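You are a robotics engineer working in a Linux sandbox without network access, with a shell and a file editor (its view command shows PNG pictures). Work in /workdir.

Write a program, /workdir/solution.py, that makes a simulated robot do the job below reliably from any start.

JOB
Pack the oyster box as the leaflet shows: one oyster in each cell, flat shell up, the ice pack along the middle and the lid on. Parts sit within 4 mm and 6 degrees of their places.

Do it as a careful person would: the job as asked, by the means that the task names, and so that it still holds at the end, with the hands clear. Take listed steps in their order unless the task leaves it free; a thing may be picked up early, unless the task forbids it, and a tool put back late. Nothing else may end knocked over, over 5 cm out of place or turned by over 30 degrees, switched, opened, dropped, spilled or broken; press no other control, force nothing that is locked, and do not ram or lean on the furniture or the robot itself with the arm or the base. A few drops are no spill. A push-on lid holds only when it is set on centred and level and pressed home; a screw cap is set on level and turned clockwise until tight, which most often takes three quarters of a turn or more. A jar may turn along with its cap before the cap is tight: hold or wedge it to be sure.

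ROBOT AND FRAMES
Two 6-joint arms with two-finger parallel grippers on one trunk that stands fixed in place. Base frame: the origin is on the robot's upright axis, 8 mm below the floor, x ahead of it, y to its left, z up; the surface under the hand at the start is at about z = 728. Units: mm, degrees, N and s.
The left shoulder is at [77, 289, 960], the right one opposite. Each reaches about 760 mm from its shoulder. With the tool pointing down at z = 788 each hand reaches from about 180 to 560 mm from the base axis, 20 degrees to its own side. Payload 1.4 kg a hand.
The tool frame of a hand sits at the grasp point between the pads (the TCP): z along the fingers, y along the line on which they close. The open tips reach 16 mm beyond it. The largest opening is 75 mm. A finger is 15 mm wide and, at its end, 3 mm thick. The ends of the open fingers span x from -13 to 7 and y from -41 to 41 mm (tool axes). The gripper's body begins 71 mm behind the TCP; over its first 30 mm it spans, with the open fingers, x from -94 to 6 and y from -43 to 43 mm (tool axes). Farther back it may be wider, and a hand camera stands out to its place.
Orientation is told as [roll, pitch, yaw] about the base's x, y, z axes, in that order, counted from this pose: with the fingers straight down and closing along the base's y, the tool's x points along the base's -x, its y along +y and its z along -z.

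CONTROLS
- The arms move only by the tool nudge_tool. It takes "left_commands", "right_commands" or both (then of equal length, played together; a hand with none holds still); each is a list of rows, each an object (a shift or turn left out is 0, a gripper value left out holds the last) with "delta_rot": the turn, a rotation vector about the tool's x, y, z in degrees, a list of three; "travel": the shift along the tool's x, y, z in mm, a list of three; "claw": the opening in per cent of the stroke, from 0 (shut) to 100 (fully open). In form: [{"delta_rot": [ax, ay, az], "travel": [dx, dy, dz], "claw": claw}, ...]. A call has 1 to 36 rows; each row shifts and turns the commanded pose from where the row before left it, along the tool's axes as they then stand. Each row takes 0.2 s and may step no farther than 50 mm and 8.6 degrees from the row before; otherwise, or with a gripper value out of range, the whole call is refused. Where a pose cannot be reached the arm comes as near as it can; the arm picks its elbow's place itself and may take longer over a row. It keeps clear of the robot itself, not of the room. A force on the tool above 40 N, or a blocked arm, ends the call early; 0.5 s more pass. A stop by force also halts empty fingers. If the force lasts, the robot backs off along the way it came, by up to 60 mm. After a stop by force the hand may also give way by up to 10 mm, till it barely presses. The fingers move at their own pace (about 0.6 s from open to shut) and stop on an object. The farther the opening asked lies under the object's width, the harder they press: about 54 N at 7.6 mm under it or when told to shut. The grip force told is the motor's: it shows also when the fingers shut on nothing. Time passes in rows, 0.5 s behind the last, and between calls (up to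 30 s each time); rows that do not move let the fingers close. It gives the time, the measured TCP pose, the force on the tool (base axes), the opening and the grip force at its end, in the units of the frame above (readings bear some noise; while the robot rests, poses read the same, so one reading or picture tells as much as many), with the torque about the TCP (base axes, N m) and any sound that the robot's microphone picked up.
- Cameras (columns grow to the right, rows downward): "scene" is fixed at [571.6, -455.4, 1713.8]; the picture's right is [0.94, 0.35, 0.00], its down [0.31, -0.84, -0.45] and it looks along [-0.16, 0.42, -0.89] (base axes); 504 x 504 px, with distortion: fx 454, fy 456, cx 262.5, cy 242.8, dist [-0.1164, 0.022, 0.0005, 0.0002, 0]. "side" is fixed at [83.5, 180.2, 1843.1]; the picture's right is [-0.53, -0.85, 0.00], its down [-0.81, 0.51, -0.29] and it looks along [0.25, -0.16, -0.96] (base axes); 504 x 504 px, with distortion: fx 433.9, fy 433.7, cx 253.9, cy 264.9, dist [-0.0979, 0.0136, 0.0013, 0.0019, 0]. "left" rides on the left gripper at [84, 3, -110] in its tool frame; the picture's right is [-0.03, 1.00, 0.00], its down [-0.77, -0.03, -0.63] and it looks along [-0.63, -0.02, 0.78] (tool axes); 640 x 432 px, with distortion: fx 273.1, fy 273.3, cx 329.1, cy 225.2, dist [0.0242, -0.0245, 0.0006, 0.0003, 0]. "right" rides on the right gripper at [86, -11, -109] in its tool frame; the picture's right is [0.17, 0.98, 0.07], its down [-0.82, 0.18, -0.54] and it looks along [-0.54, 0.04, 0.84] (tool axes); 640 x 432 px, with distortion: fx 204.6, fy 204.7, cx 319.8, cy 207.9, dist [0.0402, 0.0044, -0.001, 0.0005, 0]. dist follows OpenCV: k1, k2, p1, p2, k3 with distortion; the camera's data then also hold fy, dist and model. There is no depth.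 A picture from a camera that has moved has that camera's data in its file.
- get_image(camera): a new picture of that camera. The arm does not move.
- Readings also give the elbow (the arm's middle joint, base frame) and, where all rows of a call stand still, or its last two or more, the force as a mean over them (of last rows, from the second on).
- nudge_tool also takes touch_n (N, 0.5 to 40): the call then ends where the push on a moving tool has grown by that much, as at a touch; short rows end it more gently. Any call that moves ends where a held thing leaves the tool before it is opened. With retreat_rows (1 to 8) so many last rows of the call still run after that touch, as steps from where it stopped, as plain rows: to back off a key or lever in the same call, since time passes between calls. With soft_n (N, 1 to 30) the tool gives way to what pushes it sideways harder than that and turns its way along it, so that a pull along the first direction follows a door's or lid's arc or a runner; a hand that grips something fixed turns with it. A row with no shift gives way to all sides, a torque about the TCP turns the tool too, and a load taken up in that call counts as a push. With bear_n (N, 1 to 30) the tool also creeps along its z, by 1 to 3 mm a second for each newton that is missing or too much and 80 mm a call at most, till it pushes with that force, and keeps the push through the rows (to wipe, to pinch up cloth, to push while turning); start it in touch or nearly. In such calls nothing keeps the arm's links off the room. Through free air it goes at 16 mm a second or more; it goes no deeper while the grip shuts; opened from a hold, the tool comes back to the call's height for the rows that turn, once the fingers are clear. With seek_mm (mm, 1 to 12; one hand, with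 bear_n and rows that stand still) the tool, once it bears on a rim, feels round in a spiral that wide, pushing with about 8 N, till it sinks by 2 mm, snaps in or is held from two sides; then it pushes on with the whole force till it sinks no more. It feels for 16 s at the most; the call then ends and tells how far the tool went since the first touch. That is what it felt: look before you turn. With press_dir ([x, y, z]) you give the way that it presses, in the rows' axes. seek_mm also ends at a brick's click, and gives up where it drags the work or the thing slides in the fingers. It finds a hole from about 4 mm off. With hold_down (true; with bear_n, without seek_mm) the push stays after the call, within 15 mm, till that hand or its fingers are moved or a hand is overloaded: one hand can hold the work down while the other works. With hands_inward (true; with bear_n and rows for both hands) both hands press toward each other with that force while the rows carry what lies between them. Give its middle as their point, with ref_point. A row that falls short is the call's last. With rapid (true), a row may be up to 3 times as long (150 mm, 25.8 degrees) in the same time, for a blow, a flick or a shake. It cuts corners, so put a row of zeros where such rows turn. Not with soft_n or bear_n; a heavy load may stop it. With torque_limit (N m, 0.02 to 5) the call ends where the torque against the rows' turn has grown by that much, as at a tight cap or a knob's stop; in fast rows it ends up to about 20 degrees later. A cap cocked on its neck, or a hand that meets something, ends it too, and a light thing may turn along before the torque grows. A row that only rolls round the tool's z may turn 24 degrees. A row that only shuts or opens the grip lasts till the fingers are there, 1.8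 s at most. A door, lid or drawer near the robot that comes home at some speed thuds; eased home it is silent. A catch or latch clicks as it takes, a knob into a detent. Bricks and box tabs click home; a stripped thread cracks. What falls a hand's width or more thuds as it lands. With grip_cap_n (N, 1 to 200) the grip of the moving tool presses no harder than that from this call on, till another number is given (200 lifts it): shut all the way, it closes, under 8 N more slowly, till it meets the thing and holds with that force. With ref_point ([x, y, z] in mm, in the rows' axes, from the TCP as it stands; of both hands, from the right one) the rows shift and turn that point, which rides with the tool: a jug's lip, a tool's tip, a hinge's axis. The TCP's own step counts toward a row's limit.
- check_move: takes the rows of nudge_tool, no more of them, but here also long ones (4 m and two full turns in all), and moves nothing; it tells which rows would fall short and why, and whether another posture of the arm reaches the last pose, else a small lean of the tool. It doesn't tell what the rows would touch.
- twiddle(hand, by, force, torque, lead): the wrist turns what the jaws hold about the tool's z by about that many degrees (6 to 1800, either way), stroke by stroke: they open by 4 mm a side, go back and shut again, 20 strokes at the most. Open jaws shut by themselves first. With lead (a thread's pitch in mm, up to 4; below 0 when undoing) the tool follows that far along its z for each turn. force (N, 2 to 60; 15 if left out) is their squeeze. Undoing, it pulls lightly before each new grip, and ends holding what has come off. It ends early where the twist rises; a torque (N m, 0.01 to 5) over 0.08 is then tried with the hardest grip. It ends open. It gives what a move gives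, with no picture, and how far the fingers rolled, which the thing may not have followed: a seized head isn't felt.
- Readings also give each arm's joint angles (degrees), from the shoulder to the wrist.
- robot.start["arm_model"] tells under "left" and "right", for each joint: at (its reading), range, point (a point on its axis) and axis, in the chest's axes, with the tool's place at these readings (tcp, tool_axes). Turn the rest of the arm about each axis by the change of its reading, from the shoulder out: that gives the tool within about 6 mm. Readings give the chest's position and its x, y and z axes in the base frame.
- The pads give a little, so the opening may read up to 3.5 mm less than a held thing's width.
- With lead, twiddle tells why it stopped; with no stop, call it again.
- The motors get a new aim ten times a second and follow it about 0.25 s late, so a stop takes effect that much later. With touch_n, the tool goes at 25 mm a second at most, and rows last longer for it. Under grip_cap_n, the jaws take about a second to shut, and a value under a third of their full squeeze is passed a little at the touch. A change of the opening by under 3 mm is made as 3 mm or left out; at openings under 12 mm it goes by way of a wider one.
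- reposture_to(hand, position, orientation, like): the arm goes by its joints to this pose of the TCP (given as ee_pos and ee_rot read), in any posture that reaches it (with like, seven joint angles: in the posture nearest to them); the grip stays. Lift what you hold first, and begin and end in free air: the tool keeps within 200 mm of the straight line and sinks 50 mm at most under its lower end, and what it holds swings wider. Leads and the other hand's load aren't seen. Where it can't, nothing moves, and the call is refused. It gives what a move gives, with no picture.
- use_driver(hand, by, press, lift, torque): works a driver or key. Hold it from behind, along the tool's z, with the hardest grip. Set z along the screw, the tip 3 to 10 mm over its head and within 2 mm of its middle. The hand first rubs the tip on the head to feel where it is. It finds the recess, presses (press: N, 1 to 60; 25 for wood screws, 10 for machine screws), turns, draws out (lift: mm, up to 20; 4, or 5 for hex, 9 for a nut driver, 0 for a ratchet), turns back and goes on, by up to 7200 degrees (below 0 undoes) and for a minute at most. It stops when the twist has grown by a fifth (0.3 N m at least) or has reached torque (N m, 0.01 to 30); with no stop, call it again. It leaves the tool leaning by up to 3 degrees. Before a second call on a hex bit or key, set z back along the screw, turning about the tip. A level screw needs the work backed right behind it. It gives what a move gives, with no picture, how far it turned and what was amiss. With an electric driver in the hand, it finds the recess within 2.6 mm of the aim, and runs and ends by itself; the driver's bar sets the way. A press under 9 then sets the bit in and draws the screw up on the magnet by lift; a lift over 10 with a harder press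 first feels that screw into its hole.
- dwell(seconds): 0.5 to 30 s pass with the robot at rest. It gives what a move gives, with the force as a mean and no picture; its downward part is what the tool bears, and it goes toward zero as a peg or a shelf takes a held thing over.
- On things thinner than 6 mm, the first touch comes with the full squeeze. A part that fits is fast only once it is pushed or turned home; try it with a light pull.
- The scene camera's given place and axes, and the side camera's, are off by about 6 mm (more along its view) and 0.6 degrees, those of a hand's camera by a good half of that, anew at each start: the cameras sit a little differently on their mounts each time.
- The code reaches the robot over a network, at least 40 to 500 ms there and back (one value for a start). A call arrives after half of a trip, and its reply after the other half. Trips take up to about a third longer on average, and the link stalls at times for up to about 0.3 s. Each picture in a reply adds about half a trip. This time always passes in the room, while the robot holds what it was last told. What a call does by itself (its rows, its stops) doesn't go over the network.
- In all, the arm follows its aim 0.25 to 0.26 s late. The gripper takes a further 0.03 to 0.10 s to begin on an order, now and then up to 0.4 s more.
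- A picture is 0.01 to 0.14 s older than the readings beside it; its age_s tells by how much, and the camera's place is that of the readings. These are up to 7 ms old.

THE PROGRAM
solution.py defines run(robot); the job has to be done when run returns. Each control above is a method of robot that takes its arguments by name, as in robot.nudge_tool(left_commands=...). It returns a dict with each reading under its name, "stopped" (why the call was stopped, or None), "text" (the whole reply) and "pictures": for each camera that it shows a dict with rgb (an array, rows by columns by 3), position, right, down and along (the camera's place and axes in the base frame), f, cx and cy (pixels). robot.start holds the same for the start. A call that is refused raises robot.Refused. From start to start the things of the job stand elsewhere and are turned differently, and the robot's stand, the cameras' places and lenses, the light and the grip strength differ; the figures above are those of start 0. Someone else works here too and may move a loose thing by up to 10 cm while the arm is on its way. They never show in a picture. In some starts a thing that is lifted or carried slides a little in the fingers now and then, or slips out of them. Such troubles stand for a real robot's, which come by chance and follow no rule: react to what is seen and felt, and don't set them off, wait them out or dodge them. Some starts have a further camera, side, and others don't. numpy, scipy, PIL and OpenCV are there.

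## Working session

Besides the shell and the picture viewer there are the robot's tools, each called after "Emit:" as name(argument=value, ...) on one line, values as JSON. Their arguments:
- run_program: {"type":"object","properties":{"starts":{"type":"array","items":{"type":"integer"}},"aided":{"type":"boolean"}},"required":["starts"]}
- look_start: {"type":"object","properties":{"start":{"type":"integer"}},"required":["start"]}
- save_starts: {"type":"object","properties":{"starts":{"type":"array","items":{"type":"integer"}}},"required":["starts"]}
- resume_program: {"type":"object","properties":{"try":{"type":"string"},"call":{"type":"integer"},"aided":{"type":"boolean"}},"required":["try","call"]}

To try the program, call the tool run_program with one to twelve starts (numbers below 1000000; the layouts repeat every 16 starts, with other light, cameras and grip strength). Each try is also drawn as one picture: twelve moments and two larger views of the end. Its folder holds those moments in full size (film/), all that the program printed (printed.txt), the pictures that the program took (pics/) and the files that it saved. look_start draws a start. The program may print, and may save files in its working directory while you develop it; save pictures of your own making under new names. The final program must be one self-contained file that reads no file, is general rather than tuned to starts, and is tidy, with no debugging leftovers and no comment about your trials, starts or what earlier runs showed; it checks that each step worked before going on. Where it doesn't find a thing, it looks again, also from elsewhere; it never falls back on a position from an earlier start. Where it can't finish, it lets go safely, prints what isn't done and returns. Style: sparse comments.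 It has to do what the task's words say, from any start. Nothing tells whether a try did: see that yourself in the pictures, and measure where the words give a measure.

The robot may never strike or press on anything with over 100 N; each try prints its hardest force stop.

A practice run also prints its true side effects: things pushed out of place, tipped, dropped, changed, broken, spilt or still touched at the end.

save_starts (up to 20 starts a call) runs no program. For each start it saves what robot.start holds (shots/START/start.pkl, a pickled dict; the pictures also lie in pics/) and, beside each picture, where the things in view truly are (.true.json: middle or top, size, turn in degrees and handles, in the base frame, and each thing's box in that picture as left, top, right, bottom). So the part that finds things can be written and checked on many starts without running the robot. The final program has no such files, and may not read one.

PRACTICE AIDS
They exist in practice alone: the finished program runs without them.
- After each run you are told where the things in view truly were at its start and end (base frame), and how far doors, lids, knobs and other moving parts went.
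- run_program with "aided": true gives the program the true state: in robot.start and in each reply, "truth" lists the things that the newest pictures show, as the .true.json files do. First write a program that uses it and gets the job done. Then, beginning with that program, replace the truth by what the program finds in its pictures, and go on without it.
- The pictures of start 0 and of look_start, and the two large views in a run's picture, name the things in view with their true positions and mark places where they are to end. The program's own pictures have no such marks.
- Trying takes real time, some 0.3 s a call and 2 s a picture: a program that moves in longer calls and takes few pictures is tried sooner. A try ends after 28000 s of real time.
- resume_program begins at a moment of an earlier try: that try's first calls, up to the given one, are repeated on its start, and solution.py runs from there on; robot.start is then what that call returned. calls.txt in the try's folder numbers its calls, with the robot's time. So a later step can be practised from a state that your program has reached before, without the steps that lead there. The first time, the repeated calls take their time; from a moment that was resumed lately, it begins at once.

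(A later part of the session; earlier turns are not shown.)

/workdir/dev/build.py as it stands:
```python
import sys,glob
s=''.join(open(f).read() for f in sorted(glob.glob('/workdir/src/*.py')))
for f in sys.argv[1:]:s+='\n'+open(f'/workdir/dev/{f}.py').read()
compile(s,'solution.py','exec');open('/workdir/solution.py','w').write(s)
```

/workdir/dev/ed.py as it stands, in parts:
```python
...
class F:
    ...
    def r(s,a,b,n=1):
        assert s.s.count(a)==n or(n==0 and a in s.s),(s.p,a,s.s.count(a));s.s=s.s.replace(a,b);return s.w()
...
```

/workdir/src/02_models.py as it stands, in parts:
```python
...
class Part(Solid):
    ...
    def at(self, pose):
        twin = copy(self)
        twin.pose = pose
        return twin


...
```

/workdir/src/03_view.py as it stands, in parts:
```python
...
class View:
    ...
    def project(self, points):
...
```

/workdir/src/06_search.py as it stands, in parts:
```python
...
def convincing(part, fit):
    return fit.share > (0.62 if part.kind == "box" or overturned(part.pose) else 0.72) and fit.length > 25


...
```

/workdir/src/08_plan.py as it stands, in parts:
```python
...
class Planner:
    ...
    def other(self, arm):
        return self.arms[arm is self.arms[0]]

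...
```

```bash
cd /workdir; cat src/04_fit.py; ls runs/040_start84; ls /tmp/*.pkl
```

```text
# ---------------------------------------------------------------- fitting shapes to edges

def ramp(value, zero, one):
    return np.clip((value - zero) / (one - zero), 0, 1)


def likeness(kind, colour):
    """How well colours suit a kind of thing, from 0 to 1."""
    red, green, blue = np.moveaxis(colour.astype(np.float32) + 8, -1, 0)
    warmth = np.log(red / blue)
    if kind == "fingers":
        return 0.6 + 0.4 * ramp(np.maximum(red, blue), 130, 80)
    if kind == "ice pack":
        return ramp(warmth, 0.08, -0.2) * (0.25 + 0.75 * ramp(green, 0.9 * TABLE_GREEN, 1.45 * TABLE_GREEN))
    if kind == "ice":
        return ramp(np.abs(warmth - 0.03), 0.4, 0.25) * ramp(blue, 85, 115)
    if kind == "oyster":
        return ramp(warmth, -0.1, 0.15) * ramp(np.log(red / green), 0.32, 0.2) * ramp(blue, 165, 110)
    if kind == "overturned oyster":
        return ramp(warmth, 0.02, 0.14) * ramp(warmth, 0.65, 0.45) * ramp(blue, 35, 70)
    if kind in ("block", "leaflet"):
        return ramp(warmth, -0.4, -0.1)
    return ramp(warmth, -0.1, 0.4)


class Edges:
    """The edge points of a part that a view can see."""

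    def __init__(self, view, part, scene):
        shape = part.shape
        toward = unit(apply(inverse(part.pose), view.eye) - shape.points)
        first, second = (np.sum(toward * normal, 1) for normal in shape.faces)
        outline = first * second < 0
        lit = apply(part.pose, shape.points)[:, 2] > part.shadow_top
        chosen = np.flatnonzero((outline | (shape.sharp & (first > 0.05) & (second > 0.05))) & lit)
        lifted = apply(part.pose, shape.points[chosen] + 0.6 * toward[chosen])
        chosen = chosen[view.sees(lifted, [part] + [other for other in scene if other is not part])]
        self.view, self.part, self.local, self.outline = view, part, shape.points[chosen], outline[chosen]
        self.points = apply(part.pose, self.local)
        self.pixels = view.project(self.points)
        along = view.project(apply(part.pose, self.local + shape.tangents[chosen])) - self.pixels
        self.length = np.clip(np.linalg.norm(along, axis=1), 0, 1.5)
        self.along = unit(along)
        outward = view.project(apply(part.pose, self.local + sum(n[chosen] for n in shape.faces))) - self.pixels
        normals = self.along[:, ::-1] * [1, -1]
        self.normals = normals * np.where(np.sum(normals * outward, 1) < 0, -1, 1)[:, None]
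        self.slopes = view.slopes(self.points, self.normals)
        self.offsets = self.weights = np.zeros((0, 5))

    def search(self, reach):
        """Finds the strongest colour steps across each edge point, up to this many mm away."""
        if not len(self.points):
            return self
        half = int(np.clip(reach * np.linalg.norm(self.slopes, axis=1).max(), 2, 40)) + 3
        steps = np.arange(-half, half + 0.1, 0.5)
        grid = self.pixels[:, None] + steps[:, None] * self.normals[:, None]
        image = self.view.rgb.astype(np.float32)
        colour = sum(sample(image, grid + k * self.along[:, None]) for k in (-1.5, -0.5, 0.5, 1.5)) / 4
        change = np.linalg.norm(gaussian_filter1d(colour, 1.2, axis=1, order=1), axis=2)
        change *= 200 / (colour.max(2) + 60)
        before, after = np.roll(change, 1, 1), np.roll(change, -1, 1)
        peak = (change > before) & (change >= after) & self.view.contains(grid) & (np.abs(steps) <= half - 2)
        suits = likeness(self.part.aspect, colour)
        inner, outer = np.roll(suits, 3, 1), np.roll(suits, -3, 1)
        fitting = np.where(self.outline[:, None], inner * np.clip(0.5 + inner - outer, 0, 1), 0.5 * inner * outer)
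        strength = peak * fitting * change ** 2 / (change ** 2 + 16)
        best = np.argsort(-strength, 1)[:, :5]
        refined = steps + 0.25 * (after - before) / np.maximum(2 * change - before - after, 1e-6) * peak
        self.offsets, self.weights = np.take_along_axis(refined, best, 1), np.take_along_axis(strength, best, 1)
        return self

    def jacobian(self, frame):
        """Pixels along the normals per unit of a twist in this frame."""
        slopes = self.slopes @ frame[:3, :3]
        return np.c_[slopes, np.cross(apply(inverse(frame), self.points), slopes) * DEG]

    def leeway(self):
        """By how many pixels the true outline may miss that of the shape."""
        millimetre = np.linalg.norm(self.slopes, axis=1, keepdims=True)
        pixels, millimetres = {"oyster": (2.2, 1.3), "ice pack": (1.3, 0.9)}.get(self.part.kind, (1.3, 0))
        return np.maximum(pixels, millimetres * millimetre)

    def nearest(self, width):
        return nearest_steps(self.offsets, self.weights, np.zeros(len(self.offsets)), width)


def nearest_steps(offsets, weights, moved, width):
    votes = weights * np.exp(-0.5 * np.minimum(((offsets - moved[..., None]) / width) ** 2, 60))
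    return offsets[np.arange(len(offsets)), votes.argmax(-1)], votes.max(-1)


def best_twist(edges, frame, spread, guess, tries):
    """The twist in a frame that puts the most edge points on colour steps, given a prior around guess."""
    jacobian = np.vstack([e.jacobian(frame) for e in edges]) * spread
    offsets, weights = np.vstack([e.offsets for e in edges]), np.vstack([e.weights * e.length[:, None] for e in edges])
    stride = len(offsets) * tries // 24000 + 1
    jacobian, offsets, weights = jacobian[::stride], offsets[::stride], weights[::stride] * stride
    centre = guess / spread
    x = np.zeros((tries, 6))
    x[1:] = centre + np.random.default_rng(0).normal(size=(tries - 1, 6))
    widest = max(1.5, 0.4 * np.sqrt(np.mean(np.sum(jacobian ** 2, 1)))) if tries > 1 else 1.2
    for width in np.geomspace(widest, 0.7, 8):
        target, votes = nearest_steps(offsets, weights, x @ jacobian.T, width)
        weighted = jacobian.T * (votes / width ** 2)[:, None]
        x = np.linalg.solve(weighted @ jacobian + np.eye(6), weighted @ target[..., None] + centre[:, None])[..., 0]
    votes = nearest_steps(offsets, weights, x @ jacobian.T, 0.9)[1]
    return x[np.argmax(votes.sum(1) - 0.7 * np.sum((x - centre) ** 2, 1))] * spread


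Fit = namedtuple("Fit", "share length")


def support(parts, views, scene):
    """The share of the parts' visible outline that lies on colour steps, and that outline's length in points."""
    edges = [Edges(view, part, scene).search(3) for view in views for part in parts]
    votes = np.concatenate([e.nearest(e.leeway())[1][e.outline] for e in edges])
    length = np.concatenate([e.length[e.outline] for e in edges])
    return Fit(float(np.minimum(4 * votes, 1) @ length / (length.sum() + 2)), float(length.sum()))


def align(part, views, scene, spread, tries=40, riders=()):
    """Moves the part and its riders onto their edges; spread is the doubt about its pose, in its own axes."""
    spread, prior = np.array(spread, float), part.pose
    reach = 2.5 * (spread[:3].max() + spread[3:].max() * DEG * part.shape.radius * 0.7)
    scene = [other for other in scene if other is not part] + [part, *riders]
    for count, distance in ((tries, reach), (1, 3)):
        edges = [Edges(view, each, scene).search(distance) for view in views for each in (part, *riders)]
        if sum(len(e.points) for e in edges) < 8:
            return Fit(0.0, 0.0)
        twist = best_twist(edges, part.pose, spread, to_twist(inverse(part.pose) @ prior), count)
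        part.move(part.pose @ from_twist(twist), riders)
    return support([part, *riders], views, scene)


def register(view, parts, scene, spread, tries=30):
    """Corrects the view's camera pose so that parts of known pose lie on their edges."""
    spread, prior = np.array(spread, float), view.pose
    reach = 2.5 * (spread[2] + spread[3] * DEG * np.linalg.norm(parts[0].middle - view.eye))
    for count, distance in ((tries, reach), (1, 3)):
        edges = [Edges(view, part, scene).search(distance) for part in parts]
        if sum(len(e.points) for e in edges) >= 20:
            twist = best_twist(edges, view.pose, spread, to_twist(inverse(prior) @ view.pose), count)
            view.pose = view.pose @ inverse(from_twist(twist))


class Pattern:
    """The growth rings on the oysters' flat shells. They tell a pose even where the outline is too dark to see."""

    def __init__(self, oysters, views, scene):
        shape = oysters[0].shape
        grid = np.dstack(np.meshgrid(*[np.arange(a, b, 1.2) for a, b in zip(shape.low[:2], shape.high)], indexing="ij"))
        roof = shape.planes[shape.planes[:, 2] > 0.1]
        self.points = np.dstack([grid, np.min(-(grid @ roof[:, :2].T + roof[:, 3]) / roof[:, 2], -1)])
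        self.top = covers(shape.corners, grid, 2.5)
        sights = [(part.pose, view, [other for other in scene if other is not part])
                  for part in oysters for view in sorted(views, key=lambda view: view.grain(part.middle))[:4]]
        self.learn(sights)
        self.learn([(self.match(pose, view, rest, level(1.5, 1, 1.5))[0], view, rest) for pose, view, rest in sights])

    def learn(self, sights):
        self.marks = sum(self.relief(view, pose[None], self.seen(view, pose, rest))[0] for pose, view, rest in sights)

    def seen(self, view, pose, scene):
        seen = view.sees(apply(pose, self.points.reshape(-1, 3)), scene).reshape(self.top.shape)
        return self.top & (cv2.erode(seen.astype(np.uint8), np.ones((3, 3))) > 0)

    def relief(self, view, poses, mask):
        """The fine changes of brightness over the top, for each of these poses."""
        def blurred(values, width):
            return gaussian_filter(values * mask, (0, width, width)) / (gaussian_filter(1.0 * mask, width) + 1e-6)

        points = self.points @ poses[:, None, :3, :3].swapaxes(2, 3) + poses[:, None, None, :3, 3]
        brightness = np.log(sample(view.rgb.mean(2).astype(np.float32), view.project(points)) + 10)
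        fine = blurred(brightness, 0.7) - blurred(brightness, 2.5)
        return mask * fine / np.sqrt(blurred(fine ** 2, 4) + 1e-4)

    def match(self, pose, view, scene, spread):
        """The pose nearby at which the rings agree best with the view, and how well, up to 1."""
        random = np.random.default_rng(0)
        centre, scatter, best = np.zeros(6), np.eye(6), 0.0
        for count in (500, 200, 100, 100, 100, 100, 100):
            mask = self.seen(view, pose @ from_twist(centre * spread), scene)
            if mask.sum() < 300:
                return pose, 0.0
            tries = random.multivariate_normal(centre, scatter, count)
            marks = self.relief(view, pose @ [from_twist(twist) for twist in tries * spread], mask)[:, mask]
            agreement = unit(marks) @ unit(self.marks[mask])
            elite = np.argsort(0.004 * np.sum(tries ** 2, 1) - agreement)[:12]
            centre, best = tries[elite].mean(0), agreement[elite[0]]
            scatter = np.cov(tries[elite].T) + 0.08 * scatter
        return pose @ from_twist(centre * spread), best


def recognise(part, views, scene, spread, tries=40, riders=()):
    """Like align, but by the part's pattern if that is known and shows; such a fit counts for more."""
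    if part.pattern and not overturned(part.pose):
        view = min(views, key=lambda view: view.grain(part.middle))
        pose, agreement = part.pattern.match(part.pose, view, scene, spread)
        if agreement > 0.45:
            part.pose = pose
            return Fit(1 + agreement, 100.0)
    return align(part, views, scene, spread, tries, riders)


def edge_equations(views, parts, scene, width):
    """Normal equations for a twist of each view and for a twist and a growth in per cent of each part."""
    size = 6 * len(views) + 7 * len(parts)
    matrix, vector = np.zeros((size, size)), np.zeros(size)
    for (i, view), (j, part) in itertools.product(enumerate(views), enumerate(parts)):
        edges = Edges(view, part, scene).search(3 * width)
        offsets, votes = edges.nearest(width)
        growth = np.sum(edges.slopes * (edges.points - part.pose[:3, 3]), 1) / 100
        jacobian = np.c_[-edges.jacobian(view.pose), edges.jacobian(part.pose), growth]
        weighted = jacobian.T * votes * edges.length / width ** 2
        index = np.r_[6 * i + np.arange(6), 6 * len(views) + 7 * j + np.arange(7)]
        matrix[np.ix_(index, index)] += weighted @ jacobian
        vector[index] += weighted @ offsets
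    return matrix, vector
calls.txt
ck_239.pkl
ck_242.pkl
ck_266.pkl
ck_268.pkl
ck_300.pkl
ck_338.pkl
ck_356.pkl
ck_358.pkl
ck_390.pkl
ck_420.pkl
ck_452.pkl
ck_483.pkl
film.png
follow.pkl
out.txt
printed.txt
solution.py
texts.txt
truth.pkl
/tmp/C16.pkl
/tmp/C17.pkl
/tmp/C18.pkl
/tmp/C19.pkl
/tmp/C20.pkl
/tmp/C21.pkl
/tmp/C22.pkl
/tmp/C23.pkl
/tmp/C24.pkl
/tmp/C25.pkl
/tmp/C26.pkl
/tmp/C27.pkl
/tmp/C28.pkl
/tmp/C29.pkl
/tmp/C30.pkl
/tmp/C31.pkl
/tmp/D16.pkl
/tmp/D17.pkl
/tmp/D18.pkl
/tmp/D19.pkl
/tmp/D20.pkl
/tmp/D21.pkl
/tmp/D22.pkl
/tmp/D23.pkl
/tmp/D24.pkl
/tmp/D25.pkl
/tmp/D26.pkl
/tmp/D27.pkl
/tmp/D28.pkl
/tmp/D29.pkl
/tmp/D30.pkl
/tmp/D31.pkl
/tmp/E16.pkl
/tmp/E17.pkl
/tmp/E18.pkl
/tmp/E19.pkl
/tmp/E20.pkl
/tmp/E21.pkl
/tmp/E22.pkl
/tmp/E23.pkl
/tmp/E24.pkl
/tmp/E25.pkl
/tmp/E26.pkl
/tmp/E27.pkl
/tmp/E28.pkl
/tmp/E29.pkl
/tmp/E30.pkl
/tmp/E31.pkl
/tmp/F16.pkl
/tmp/F17.pkl
/tmp/F18.pkl
/tmp/F19.pkl
/tmp/F20.pkl
/tmp/F21.pkl
/tmp/F22.pkl
/tmp/F23.pkl
/tmp/F24.pkl
/tmp/F25.pkl
/tmp/F26.pkl
/tmp/F27.pkl
/tmp/F28.pkl
/tmp/F29.pkl
/tmp/F30.pkl
/tmp/F31.pkl
/tmp/G16.pkl
/tmp/G17.pkl
/tmp/G18.pkl
/tmp/G19.pkl
/tmp/G20.pkl
/tmp/G21.pkl
/tmp/G22.pkl
/tmp/G23.pkl
/tmp/G24.pkl
/tmp/G25.pkl
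/tmp/G26.pkl
/tmp/G27.pkl
/tmp/G28.pkl
/tmp/G29.pkl
/tmp/G30.pkl
/tmp/G31.pkl
/tmp/c_006_start6.pkl
/tmp/errs.pkl
/tmp/g6.pkl
/tmp/kf.pkl
/tmp/m_004_start0.pkl
/tmp/m_004_start4.pkl
/tmp/m_004_start6.pkl
/tmp/m_004_start8.pkl
/tmp/m_005_start15.pkl
/tmp/m_005_start9.pkl
/tmp/oy2.pkl
/tmp/p_004_start0.pkl
/tmp/p_004_start6.pkl
/tmp/p_005_start15.pkl
/tmp/p_005_start9.pkl
```

View /workdir/runs/040_start84/film.png

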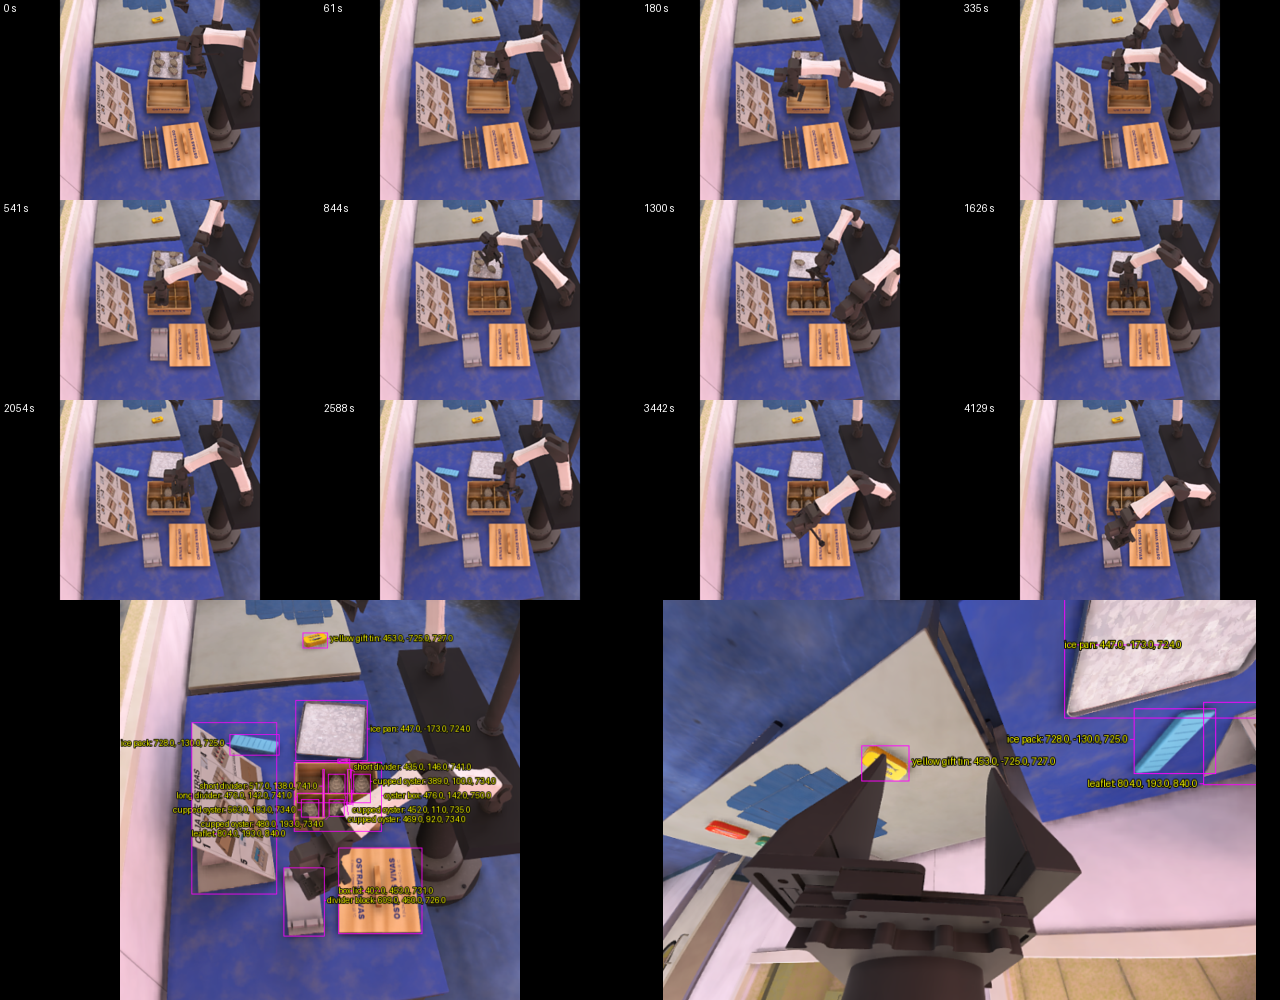

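```bash
cd /workdir; cat src/03_view.py | sed -n 1,91p; grep -n "class Part" -A45 src/02_models.py; cat dev/ed.py; sed -n 1,200p dev/hooks.py
```

```text
# ---------------------------------------------------------------- pictures

PIXEL = 1 / 230
TABLE_GREEN = 95


def camera_pose(picture):
    pose = shift(*picture["position"])
    pose[:3, :3] = Rotation.from_matrix(np.c_[picture["right"], picture["down"], picture["along"]]).as_matrix()
    return pose


def sample(image, pixels):
    """Bilinear values of an image at (column, row) positions of any shape."""
    flat = pixels.reshape(-1, 2).astype(np.float32)
    padded = np.zeros((len(flat) // 1024 + 1, 1024, 2), np.float32)
    padded.reshape(-1, 2)[:len(flat)] = flat
    values = cv2.remap(image, padded, None, cv2.INTER_LINEAR, borderMode=cv2.BORDER_REPLICATE)
    return values.reshape((-1,) + image.shape[2:])[:len(flat)].reshape(pixels.shape[:-1] + image.shape[2:])


def hidden(eye, points, solids):
    result = np.zeros(len(points), bool)
    for solid in solids:
        back = inverse(solid.pose)
        result[~result] = solid.shape.hides(apply(back, eye), apply(back, points[~result]))
    return result


class View:
    """A picture with its camera."""

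    def __init__(self, picture):
        self.rgb, self.pose = np.ascontiguousarray(picture["rgb"]), camera_pose(picture)
        self.focal = np.array([picture["f"], picture.get("fy", picture["f"])])
        self.centre = np.array([picture["cx"], picture["cy"]])
        self.distortion = np.array(picture.get("dist", [0.0] * 5), float)
        self.size = np.array(self.rgb.shape[1::-1])
        self.free = np.ones(self.size[::-1] // 4 + 1, bool)
        self.arm = self.q = self.lag = None

    @property
    def eye(self):
        return self.pose[:3, 3]

    def project(self, points):
        local = (points - self.eye) @ self.pose[:3, :3]
        depth = np.maximum(local[..., 2], 1e-3)
        x, y = np.clip(local[..., 0] / depth, -9, 9), np.clip(local[..., 1] / depth, -9, 9)
        k1, k2, p1, p2, k3 = self.distortion
        r2 = np.minimum(x * x + y * y, 3.0)
        gain = 1 + r2 * (k1 + r2 * (k2 + r2 * k3))
        return np.stack([x * gain + 2 * p1 * x * y + p2 * (r2 + 2 * x * x),
                         y * gain + 2 * p2 * x * y + p1 * (r2 + 2 * y * y)], -1) * self.focal + self.centre

    def rays(self, pixels):
        """Unit directions in the camera's own axes."""
        matrix = np.array([[self.focal[0], 0, self.centre[0]], [0, self.focal[1], self.centre[1]], [0, 0, 1]])
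        flat = cv2.undistortPointsIter(np.array(pixels, float).reshape(-1, 1, 2), matrix, self.distortion,
                                       None, None, (3, 30, 1e-6)).reshape(-1, 2)
        return unit(np.c_[flat, np.ones(len(flat))])

    def mask(self, solids, margin=1):
        """Leaves out the pixels that these solids cover."""
        grid = np.indices(self.free.shape).reshape(2, -1).T[:, ::-1] * 4 + 1.5
        far = apply(self.pose, 3000 * self.rays(grid))
        covered = hidden(self.eye, far, solids).reshape(self.free.shape).astype(np.uint8)
        self.free = cv2.dilate(covered, np.ones((2 * margin + 1,) * 2)) == 0

    def contains(self, pixels):
        inside = np.all((pixels > 3) & (pixels < self.size - 4), axis=-1)
        inside &= np.sum(((pixels - self.centre) / self.focal) ** 2, -1) < 2.25
        cells = (pixels * inside[..., None] // 4).astype(int)
        return inside & self.free[cells[..., 1], cells[..., 0]]

    def sees(self, points, solids):
        seen = self.contains(self.project(points))
        seen[seen] = ~hidden(self.eye, points[seen], solids)
        return seen

    def grain(self, point):
        """How many mm of a level surface one pixel spans there."""
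        ray = self.eye - point
        return ray @ ray / (abs(ray[2]) * self.focal[0]) if self.contains(self.project(point[None]))[0] else np.inf

    def slopes(self, points, normals):
        """How far each point's picture moves along its normal per mm of the point."""
        here = self.project(points)
        return np.stack([np.sum((self.project(points + 0.1 * e) - here) * normals, 1) * 10 for e in np.eye(3)], 1)
141:class Part(Solid):
142-    """A thing on the table. Its origin is the middle of its underside, and x runs along its length."""
143-
144-    def __init__(self, kind, scale, pose=None):
145-        super().__init__(None, pose)
146-        self.kind, self.pattern, self.shadow_top, self.failed_grasps, self.by_end = kind, None, -np.inf, (), False
147-        self.resize(scale)
148-
149-    @property
150-    def aspect(self):
151-        return "overturned oyster" if self.kind == "oyster" and overturned(self.pose) else self.kind
152-
153-    def resize(self, scale):
154-        self.scale = scale
155-        if self.kind in PIECES:
156-            self.shape = thing_shape(self.kind, 1.0 if self.kind == "leaflet" else round(scale, 3))
157-
158-    def move(self, pose, riders=()):
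159-        change = pose @ inverse(self.pose)
160-        for each in (self, *riders):
161-            each.pose = from_twist(to_twist(change @ each.pose))
162-
163-    def at(self, pose):
164-        twin = copy(self)
165-        twin.pose = pose
166-        return twin
167-
168-
169-TRUNK = Solid(Shape([cuboid((-130, 160), 440, (790, 868)), rod((-50, 0, 868), (-50, 0, 1800), 40)]
170-                    + mirrored([rod((60, 300, 868), (60, 300, 990), 50)], 1), 25), np.eye(4))
"""small editing helper"""
import glob
class F:
    def __init__(s,n):s.p=glob.glob(f'/workdir/src/{n:02d}_*.py')[0] if isinstance(n,int) else '/workdir/dev/'+n;s.s=open(s.p).read()
    def r(s,a,b,n=1):
        assert s.s.count(a)==n or(n==0 and a in s.s),(s.p,a,s.s.count(a));s.s=s.s.replace(a,b);return s.w()
    def span(s,a,b,t):
        i=s.s.index(a);j=s.s.index(b,i+1) if b else len(s.s);s.s=s.s[:i]+t+s.s[j:];return s.w()
    def w(s):open(s.p,'w').write(s.s);return s


# ---- dev hooks
import pickle as _pickle, time as _time
np.set_printoptions(precision=2, suppress=True, linewidth=200)
_out = open('out.txt', 'w')
_truth = open('truth.pkl', 'wb')
def P(*a): print(*a, file=_out, flush=True)
class Spy:
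    def __init__(s, robot):
        s.r = robot; s.start = robot.start; s.Refused = robot.Refused; s.n = 0; s.f = open('texts.txt', 'w'); s.truth = robot.start.get('truth'); s.t = 0
    def __getstate__(s): return {}
    def __getattr__(s, name):
        if name.startswith('__'): raise AttributeError(name)
        def call(**k):
            t = _time.time(); r = getattr(s.r, name)(**k); s.n += 1; s.t = r.get('time_s', s.t)
            if r.get('truth') and name == 'get_image': _pickle.dump((s.n, r['truth']), _truth); _truth.flush()
            print(s.n, name, {a: len(b) if 'commands' in a else b for a, b in k.items()}, 'real %.1f' % (_time.time() - t), r['text'].replace('\n', ' | '), file=s.f, flush=True)
            return r
        return call
import os as _os, glob as _glob, traceback as _tb
_G = {'spy': None, 'depth': 0, 'k': 0}
def _err(a, b):
    t = to_twist(shift(*-b[:3, 3]) @ a @ inverse(b) @ shift(*b[:3, 3])); return '[%.1f %.1f %.1f|%.1f %.1f %.1f]' % tuple(t)
def L(*a): P('%d t%.0f' % (_G['spy'].n, _G['spy'].t) + ' ' * _G['depth'], *a)
def _wrap(cls, name, before=None, after=None):
    f = getattr(cls, name) if cls else globals()[name]
    def g(*a, **k):
        if before: before(*a, **k)
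        _G['depth'] += 1
        try: r = f(*a, **k)
        finally: _G['depth'] -= 1
        if after: after(r, *a, **k)
        return r
    setattr(cls, name, g) if cls else globals().__setitem__(name, g)
_follow = open('follow.pkl', 'wb'); _aligns = open('aligns.pkl', 'wb')
def _b_follow(s, *a, **k): _G['from'] = s.angles
def _a_follow(r, s, path, *a, **k): _pickle.dump((_G['spy'].n, s.side, _G['from'], np.array(path), r, s.angles, s.friction.copy(), s.load and s.load.kind), _follow); _follow.flush()
_wrap(Arm, 'follow', _b_follow, _a_follow)
_wrap(Arm, 'steer', lambda s, p, *a, **k: _G.update(e=_err(s.pose, p)), lambda r, s, p, *a, **k: L('steer', _G['e'], '->', _err(s.pose, p)))
_wrap(Arm, 'press', lambda s, *a, **k: _G.update(p=s.pose), lambda r, s, f, *a, **k: L('press', f, 'moved', _err(s.pose, _G['p'])))
_wrap(Arm, 'set_gap', None, lambda r, s, g, *a, **k: L('gap %.1f -> %.1f F %.0f' % (g, s.gap, s.reading('gripper_force'))))
_wrap(Arm, 'read', None, lambda r, s, rep: [L('TEXT', l) for l in rep.get('text', '').split('\n') if any(w in l.lower() for w in ('sound', 'heard', 'short', 'stop', 'click', 'thud'))] if _G['spy'] else 0)
def _desc(g): return 'x%.0f p%.0f r%.0f' % (apply(g, PAD)[0], np.arcsin(g[2, 0]) / DEG, np.arcsin(g[2, 1]) / DEG)
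_wrap(Job, 'grip', lambda s, l: L('GRIP', l.arm.side, l.part.kind, l.part.pose[:3, 3].round(), _desc(l.taking), 'to', l.goal[:3, 3].round()))
_wrap(Planner, 'lean', None, lambda r, *a: L('lean', to_twist(r[0])[3:5].round(), '%.1f' % r[1]))
_wrap(Job, 'release', lambda s, a: s.errand and s.errand.part is a.load and L('RELEASE', to_twist(inverse(s.errand.goal) @ a.pose @ a.held).round(1)))
_wrap(Job, 'put', lambda s, e: L('PUT', e.part.kind))
_wrap(Errand, 'expect_below', lambda s, h: L('height %.1f' % s.height))
_wrap(Errand, 'trace', None, lambda r, s, o: L('traced', _err(s.arm.pose, s.hand(*o[-1]))))
_wrap(Errand, 'wiggle', None, lambda r, s, t, b, *a: L('wiggled', _err(s.arm.pose, s.hand(b))))
_wrap(Job, 'misfit', None, lambda r, s, p, slot: r < 5 and L('MISFIT %.2f' % r, p.kind, min((to_twist(inverse(g) @ p.pose).round(1) for g in s.table.the('box').pose @ slot), key=lambda t: abs(t[5]))))
_wrap(Job, 'recover', lambda s: L('RECOVER', s.part.kind))
_wrap(Job, 'locate', None, lambda r, s, p: L('LOCATED', p.kind, p.pose[:3, 3].round()))
_wrap(Job, 'advance', lambda s, *a: save(s))
_wrap(Job, 'recover', lambda s: save(s))
_wrap(Table, 'find_pan', lambda s, v, p: _pickle.dump([_bare(x) for x in v], open('views.pkl', 'wb')))
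_print = print
def print(*a, **k):
    if not k: L('SAY', *a)
    _print(*a, **k)
def _bare(v):
    v = copy(v); v.arm = None; v.rgb = cv2.imencode('.jpg', v.rgb[..., ::-1], [1, 97])[1]; return v
def _lite(p): return (p.kind, p.pose.copy()) if isinstance(p, Part) and p.kind != 'pan' else None
def _b_align(part, *a, **k): _G['a'] = part.pose
def _a_align(r, part, views, scene, spread, *a, **k):
    if _G.get('quiet'): return
    _G['k'] += 1; L('align#%d' % _G['k'], part.kind, '%.2f %.0f' % r, to_twist(inverse(_G['a']) @ part.pose).round(1))
    _pickle.dump((_G['k'], _G['job'].table.scale, part.kind, _G['a'], part.pose, [_bare(v) for v in views], [_lite(p) for p in scene if p is not part and _lite(p)], spread), _aligns); _aligns.flush()
_wrap(None, 'recognise', _b_align, _a_align)
_wrap(Table, 'search', None, lambda r, s, p, *a: L('SEARCH', p.kind, r[0].pose[:3, 3].round(), '%.2f %.0f' % r[1]))
_wrap(None, 'best_fit', lambda *a, **k: _G.update(quiet=1), lambda r, *a, **k: _G.update(quiet=0))
Part.failed_grasps = (); Part.by_end = False; Solid.berth = 0; Errand.tries = 0
def save(job):
    keep = [(a.robot, a.reply) for a in job.arms]
    for a in job.arms: a.robot, a.reply = None, {k: v for k, v in a.reply.items() if k != 'pictures'}
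    _pickle.dump(job, open('ck_%d.pkl' % _G['spy'].n, 'wb')); L('ck')
    for a, k in zip(job.arms, keep): a.robot, a.reply = k
class _Un(_pickle.Unpickler):
    def find_class(s, m, n): return globals()[n] if n in globals() and isinstance(globals()[n], type) and 'numpy' not in m else super().find_class(m, n)
def begin(robot, resume=None):
    import sys, types
    if __name__ not in sys.modules or getattr(sys.modules[__name__], 'Job', 0) is not Job:
        m = types.ModuleType('sol_dev'); m.__dict__.update(globals()); sys.modules['sol_dev'] = m
        for c in list(globals().values()):
            if isinstance(c, type) and c.__module__ == __name__: c.__module__ = 'sol_dev'
    robot = _G['spy'] = Spy(robot)
    if resume:
        job = _Un(open(f'/workdir/runs/{resume[0]}/ck_{resume[1]}.pkl', 'rb')).load(); robot.n = resume[1]
        for a in job.arms: a.robot = robot; a.read(robot.start)
    else: job = Job(robot)
    _G['job'] = job
    return job
```

```bash
cd /workdir/dev; export OMP_NUM_THREADS=1 OPENBLAS_NUM_THREADS=1; cp -r ../src old/src_040; python3 - <<'E'
from ed import F
F(4).r('''def recognise(part,''','''def coincide(view, part, other):
    """Whether two parts of the same shape cover the same pixels."""
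    a, b = view.project(part.corners), view.project(other.corners)
    return np.linalg.norm(a - b, axis=1).mean() < 0.12 * np.linalg.norm(np.ptp(a, axis=0))


def recognise(part,''').r('''        if agreement > 0.45:
''','''        others = [other for other in scene if other.pattern and other is not part]
        if agreement > 0.45 and not any(coincide(view, part.at(pose), other) for other in others):
''')
F(9).r("if fit.share > least and convincing(twin, fit):","if fit.share > least and fit.length > 16 * len(views) and convincing(twin, fit):")
E
python3 build.py hooks x_8; cat t_drop.py | head -40; ls ../runs/040_start84/; sed -n 1,3p ../runs/040_start84/calls.txt
```

```text
from off import *
r='017_start45';j=ck(r,488);tb=j.table;lid=tb.the('lid')
A={n:(a,V) for n,a,b,V,sc,sp in aligns(r) if 177<=n<=183 and a.kind=='lid'}
for n,(a,V) in A.items():
    lid.pose=tb.lacking(lid).set_down(lid,A[177][0].pose);t=time.time()
    tw,fit=tb.search(lid,[],V);print(n,len(V),to_twist(lid.pose),to_twist(tw.pose),tw.middle,fit,'%.1f s'%(time.time()-t))
calls.txt
ck_239.pkl
ck_242.pkl
ck_266.pkl
ck_268.pkl
ck_300.pkl
ck_338.pkl
ck_356.pkl
ck_358.pkl
ck_390.pkl
ck_420.pkl
ck_452.pkl
ck_483.pkl
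film.png
follow.pkl
out.txt
printed.txt
solution.py
texts.txt
truth.pkl
1 0.9 s reposture_to
2 1.9 s reposture_to
3 5.0 s nudge_tool
```

Emit:
resume_program(try="038_start84", call=546, aided=true)

```text
start 84: the program ran to its end; ended at 2142 s after 100 calls; force stops 0; side effects: none; picture: runs/041_start84/film.png
truly, at the start (base frame, mm): oyster box middle [476.0, 128.0, 750.0], turned -7.0 degrees; long divider middle [574.0, 465.0, 744.0], turned -89.0 degrees; short divider middle [610.0, 465.0, 744.0], turned 91.0 degrees; short divider middle [646.0, 465.0, 744.0], turned 91.0 degrees; cupped oyster middle [525.0, -121.0, 738.0], turned 18.0 degrees; cupped oyster middle [495.0, -184.0, 738.0], turned 62.0 degrees; cupped oyster middle [500.0, -266.0, 738.0], turned -12.0 degrees; cupped oyster middle [412.0, -92.0, 738.0], turned 41.0 degrees; cupped oyster middle [394.0, -162.0, 738.0], turned -163.0 degrees; cupped oyster middle [377.0, -255.0, 738.0], turned -89.0 degrees; ice pack middle [728.0, -130.0, 725.0], turned 160.0 degrees; box lid middle [425.0, 452.0, 731.0], turned 91.0 degrees; yellow gift tin middle [453.0, -725.0, 727.0], turned 18.0 degrees; ice pan middle [447.0, -173.0, 724.0], turned -102.0 degrees
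truly, at the end (base frame, mm): oyster box middle [477.0, 143.0, 750.0], turned -6.0 degrees; long divider middle [477.0, 143.0, 741.0], turned -6.0 degrees; short divider middle [436.0, 147.0, 741.0], turned 84.0 degrees; short divider middle [518.0, 139.0, 741.0], turned -96.0 degrees; cupped oyster middle [554.0, 85.0, 734.0], turned -5.0 degrees; cupped oyster middle [470.0, 93.0, 734.0], turned -5.0 degrees; cupped oyster middle [481.0, 194.0, 734.0], turned -6.0 degrees; cupped oyster middle [399.0, 203.0, 734.0], turned -6.0 degrees; cupped oyster middle [564.0, 184.0, 734.0], turned -5.0 degrees; cupped oyster middle [390.0, 101.0, 734.0], turned -6.0 degrees; ice pack middle [728.0, -130.0, 725.0], turned 160.0 degrees; box lid middle [402.0, 453.0, 731.0], turned 83.0 degrees; leaflet middle [804.0, 193.0, 840.0], turned -86.0 degrees; ice pan middle [447.0, -173.0, 724.0], turned -102.0 degrees; yellow gift tin middle [453.0, -725.0, 727.0], turned 18.0 degrees; divider block middle [609.0, 460.0, 726.0], turned -90.0 degrees
Trying again: no hand can bring the oyster to its place.
```

```bash
cd /workdir; grep -v 'align#' runs/041_start84/out.txt | grep -v MISFIT| cut -c1-160 | head -80
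```

```text
229 t1722  SEARCH box [475. 142. 715.] 0.87 1489
229 t1722 LOCATED box [475. 142. 715.]
234 t1745  SEARCH oyster [444.  21. 733.] 0.89 89
239 t1795  SEARCH oyster [444.  19. 724.] 0.86 177
243 t1835  SEARCH oyster [449.  25. 725.] 0.89 235
243 t1835 LOCATED oyster [449.  25. 725.]
243 t1835 ck
247 t1886  steer [-0.2 -0.5 51.5|-0.1 -0.3 0.0] -> [0.0 -1.0 2.7|-0.2 -0.3 0.0]
248 t1889  steer [25.2 -25.4 2.7|-0.2 -0.3 0.0] -> [-0.0 -0.5 0.8|-0.1 -0.3 0.0]
249 t1893  steer [-0.0 -0.5 -47.2|-0.1 -0.3 0.0] -> [-0.7 0.0 0.8|0.5 -0.1 -0.0]
253 t1907   SEARCH oyster [445.  10. 715.] 1.91 100
253 t1907  LOCATED oyster [445.  10. 715.]
253 t1907 ck
253 t1907 SAY Trying again: no hand can bring the oyster to its place.
253 t1907 ck
253 t1907  RECOVER oyster
258 t1956    SEARCH box [477. 143. 715.] 0.93 1609
258 t1956   LOCATED box [477. 143. 715.]
263 t1978    SEARCH oyster [446.   9. 715.] 1.91 100
263 t1978   LOCATED oyster [446.   9. 715.]
263 t1978 ck
263 t1978  GRIP right oyster [446.   9. 715.] x-8 p-29 r12 to [400. -60. 725.]
267 t2026   steer [0.9 2.7 42.6|-0.3 -0.0 -0.2] -> [-0.8 -1.3 -2.6|-0.9 0.0 0.0]
269 t2029   steer [-0.6 -1.6 -2.9|-0.9 0.0 0.1] -> [-0.1 1.0 0.8|-0.4 -0.2 -0.0]
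270 t2031   steer [0.3 -3.6 22.3|-0.4 -0.2 -0.0] -> [-0.3 -1.3 0.6|0.2 0.2 -0.1]
272 t2036  steer [0.4 -1.2 -60.0|0.2 0.1 -0.2] -> [1.0 -0.7 -1.2|0.3 0.1 -0.1]
272 t2036  PUT oyster
275 t2042   steer [-0.4 0.1 5.1|-0.7 -0.1 0.9] -> [-0.6 -0.9 -0.7|-0.7 0.0 0.1]
276 t2044   steer [-0.6 -0.9 6.3|-0.7 0.0 0.1] -> [-2.1 -1.0 -0.8|-0.7 0.7 -0.1]
276 t2044   height 13.2
278 t2047   steer [-1.2 -1.3 2.5|-1.1 0.9 -0.4] -> [-3.1 -1.0 -0.9|-0.5 0.2 0.3]
279 t2049   steer [-3.1 -1.0 -0.9|-0.5 0.2 0.3] -> [0.7 0.9 0.8|0.1 -0.7 0.2]
280 t2052   steer [0.7 0.9 12.3|0.1 -0.7 0.2] -> [1.2 0.4 0.5|0.0 -0.5 -0.2]
280 t2052   height -1.0
281 t2052   RELEASE [ 1.8  0.6 -1.3 -0.  -0.6 -0.3]
282 t2055    gap 73.3 -> 73.3 F 0
283 t2057    steer [1.7 4.5 -21.5|0.0 0.0 0.0] -> [-0.8 -1.1 -1.3|0.1 0.0 0.2]
284 t2059    steer [-2.5 -5.6 -21.9|0.1 0.0 0.2] -> [2.2 2.1 3.1|0.5 -0.5 0.2]
285 t2060    gap 75.0 -> 73.3 F 0
286 t2060 ck
286 t2060  GRIP left oyster [398. -57. 725.] x-8 p-10 r4 to [554.  83. 721.]
291 t2080   steer [0.1 3.4 20.1|0.2 -0.0 0.1] -> [-0.4 1.7 0.6|-0.2 0.7 0.1]
293 t2084   steer [-1.0 -0.9 22.9|-0.1 0.7 0.4] -> [0.7 1.1 -0.7|0.3 0.2 0.3]
295 t2088  steer [0.6 0.9 -29.6|0.2 0.3 0.3] -> [-1.2 1.5 -1.1|0.1 0.5 -0.2]
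295 t2088  PUT oyster
297 t2094   lean [0. 0.] 0.2
298 t2097   steer [-3.0 2.4 3.5|0.7 0.6 0.0] -> [-2.5 2.0 -5.1|0.4 0.7 -0.0]
299 t2101   steer [-2.5 2.0 48.8|0.4 0.7 -0.0] -> [-0.6 -1.0 1.3|-0.0 0.3 -0.2]
299 t2101   height 15.3
301 t2104   steer [-0.8 -1.6 5.3|-0.3 0.4 -0.0] -> [-3.3 3.0 -6.7|0.4 0.6 0.1]
302 t2106   steer [-3.3 3.0 -6.7|0.4 0.6 0.1] -> [1.0 -0.2 2.8|-0.2 0.0 -0.2]
303 t2108   steer [1.0 -0.2 2.8|-0.2 0.0 -0.2] -> [-1.3 0.6 -2.9|-0.2 0.5 -0.0]
304 t2110   steer [-1.3 0.6 8.6|-0.2 0.5 -0.0] -> [1.1 -1.0 3.1|-0.4 -0.2 -0.1]
304 t2110   height 1.6
306 t2114   steer [-0.5 -3.5 -9.0|-0.8 0.0 -1.2] -> [-1.8 0.3 -1.8|0.5 0.1 -0.2]
307 t2116   steer [-1.8 0.3 -1.8|0.5 0.1 -0.2] -> [0.7 0.2 3.4|0.5 -0.2 -0.1]
308 t2118   steer [0.7 0.2 3.4|0.5 -0.2 -0.1] -> [-0.6 0.4 -2.0|0.4 -0.3 0.2]
309 t2120   steer [-0.6 0.4 9.5|0.4 -0.3 0.2] -> [1.6 -0.2 2.7|0.2 -0.6 -0.1]
309 t2120   height 1.2
311 t2124   steer [2.0 -1.4 -8.8|-0.0 -0.3 -0.9] -> [0.1 -0.0 -0.5|0.4 0.1 -0.3]
312 t2126   steer [0.1 -0.0 11.0|0.4 0.1 -0.3] -> [-1.6 0.6 0.6|0.4 0.1 0.0]
312 t2126   height -0.9
314 t2130   steer [-1.8 0.2 -10.2|-0.1 0.1 0.5] -> [-0.1 0.3 -1.3|0.1 0.0 -0.0]
315 t2132   steer [-0.1 0.3 10.2|0.1 0.0 -0.0] -> [-0.9 0.5 1.0|-0.1 -0.0 -0.0]
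315 t2132   height -0.6
316 t2132   RELEASE [ 0.3  0.1  1.6  0.1 -0.4  0.2]
317 t2135    gap 57.3 -> 57.4 F 0
318 t2138    steer [1.5 -0.1 -21.9|0.0 0.0 0.0] -> [1.2 -0.9 3.1|-0.5 -0.6 0.1]
319 t2141    steer [-0.4 -0.8 -64.0|-0.5 -0.6 0.1] -> [0.4 -0.5 1.0|-0.0 -0.2 -0.1]
320 t2142    gap 75.0 -> 75.1 F 0
321 t2142 END ['ice pack']
```

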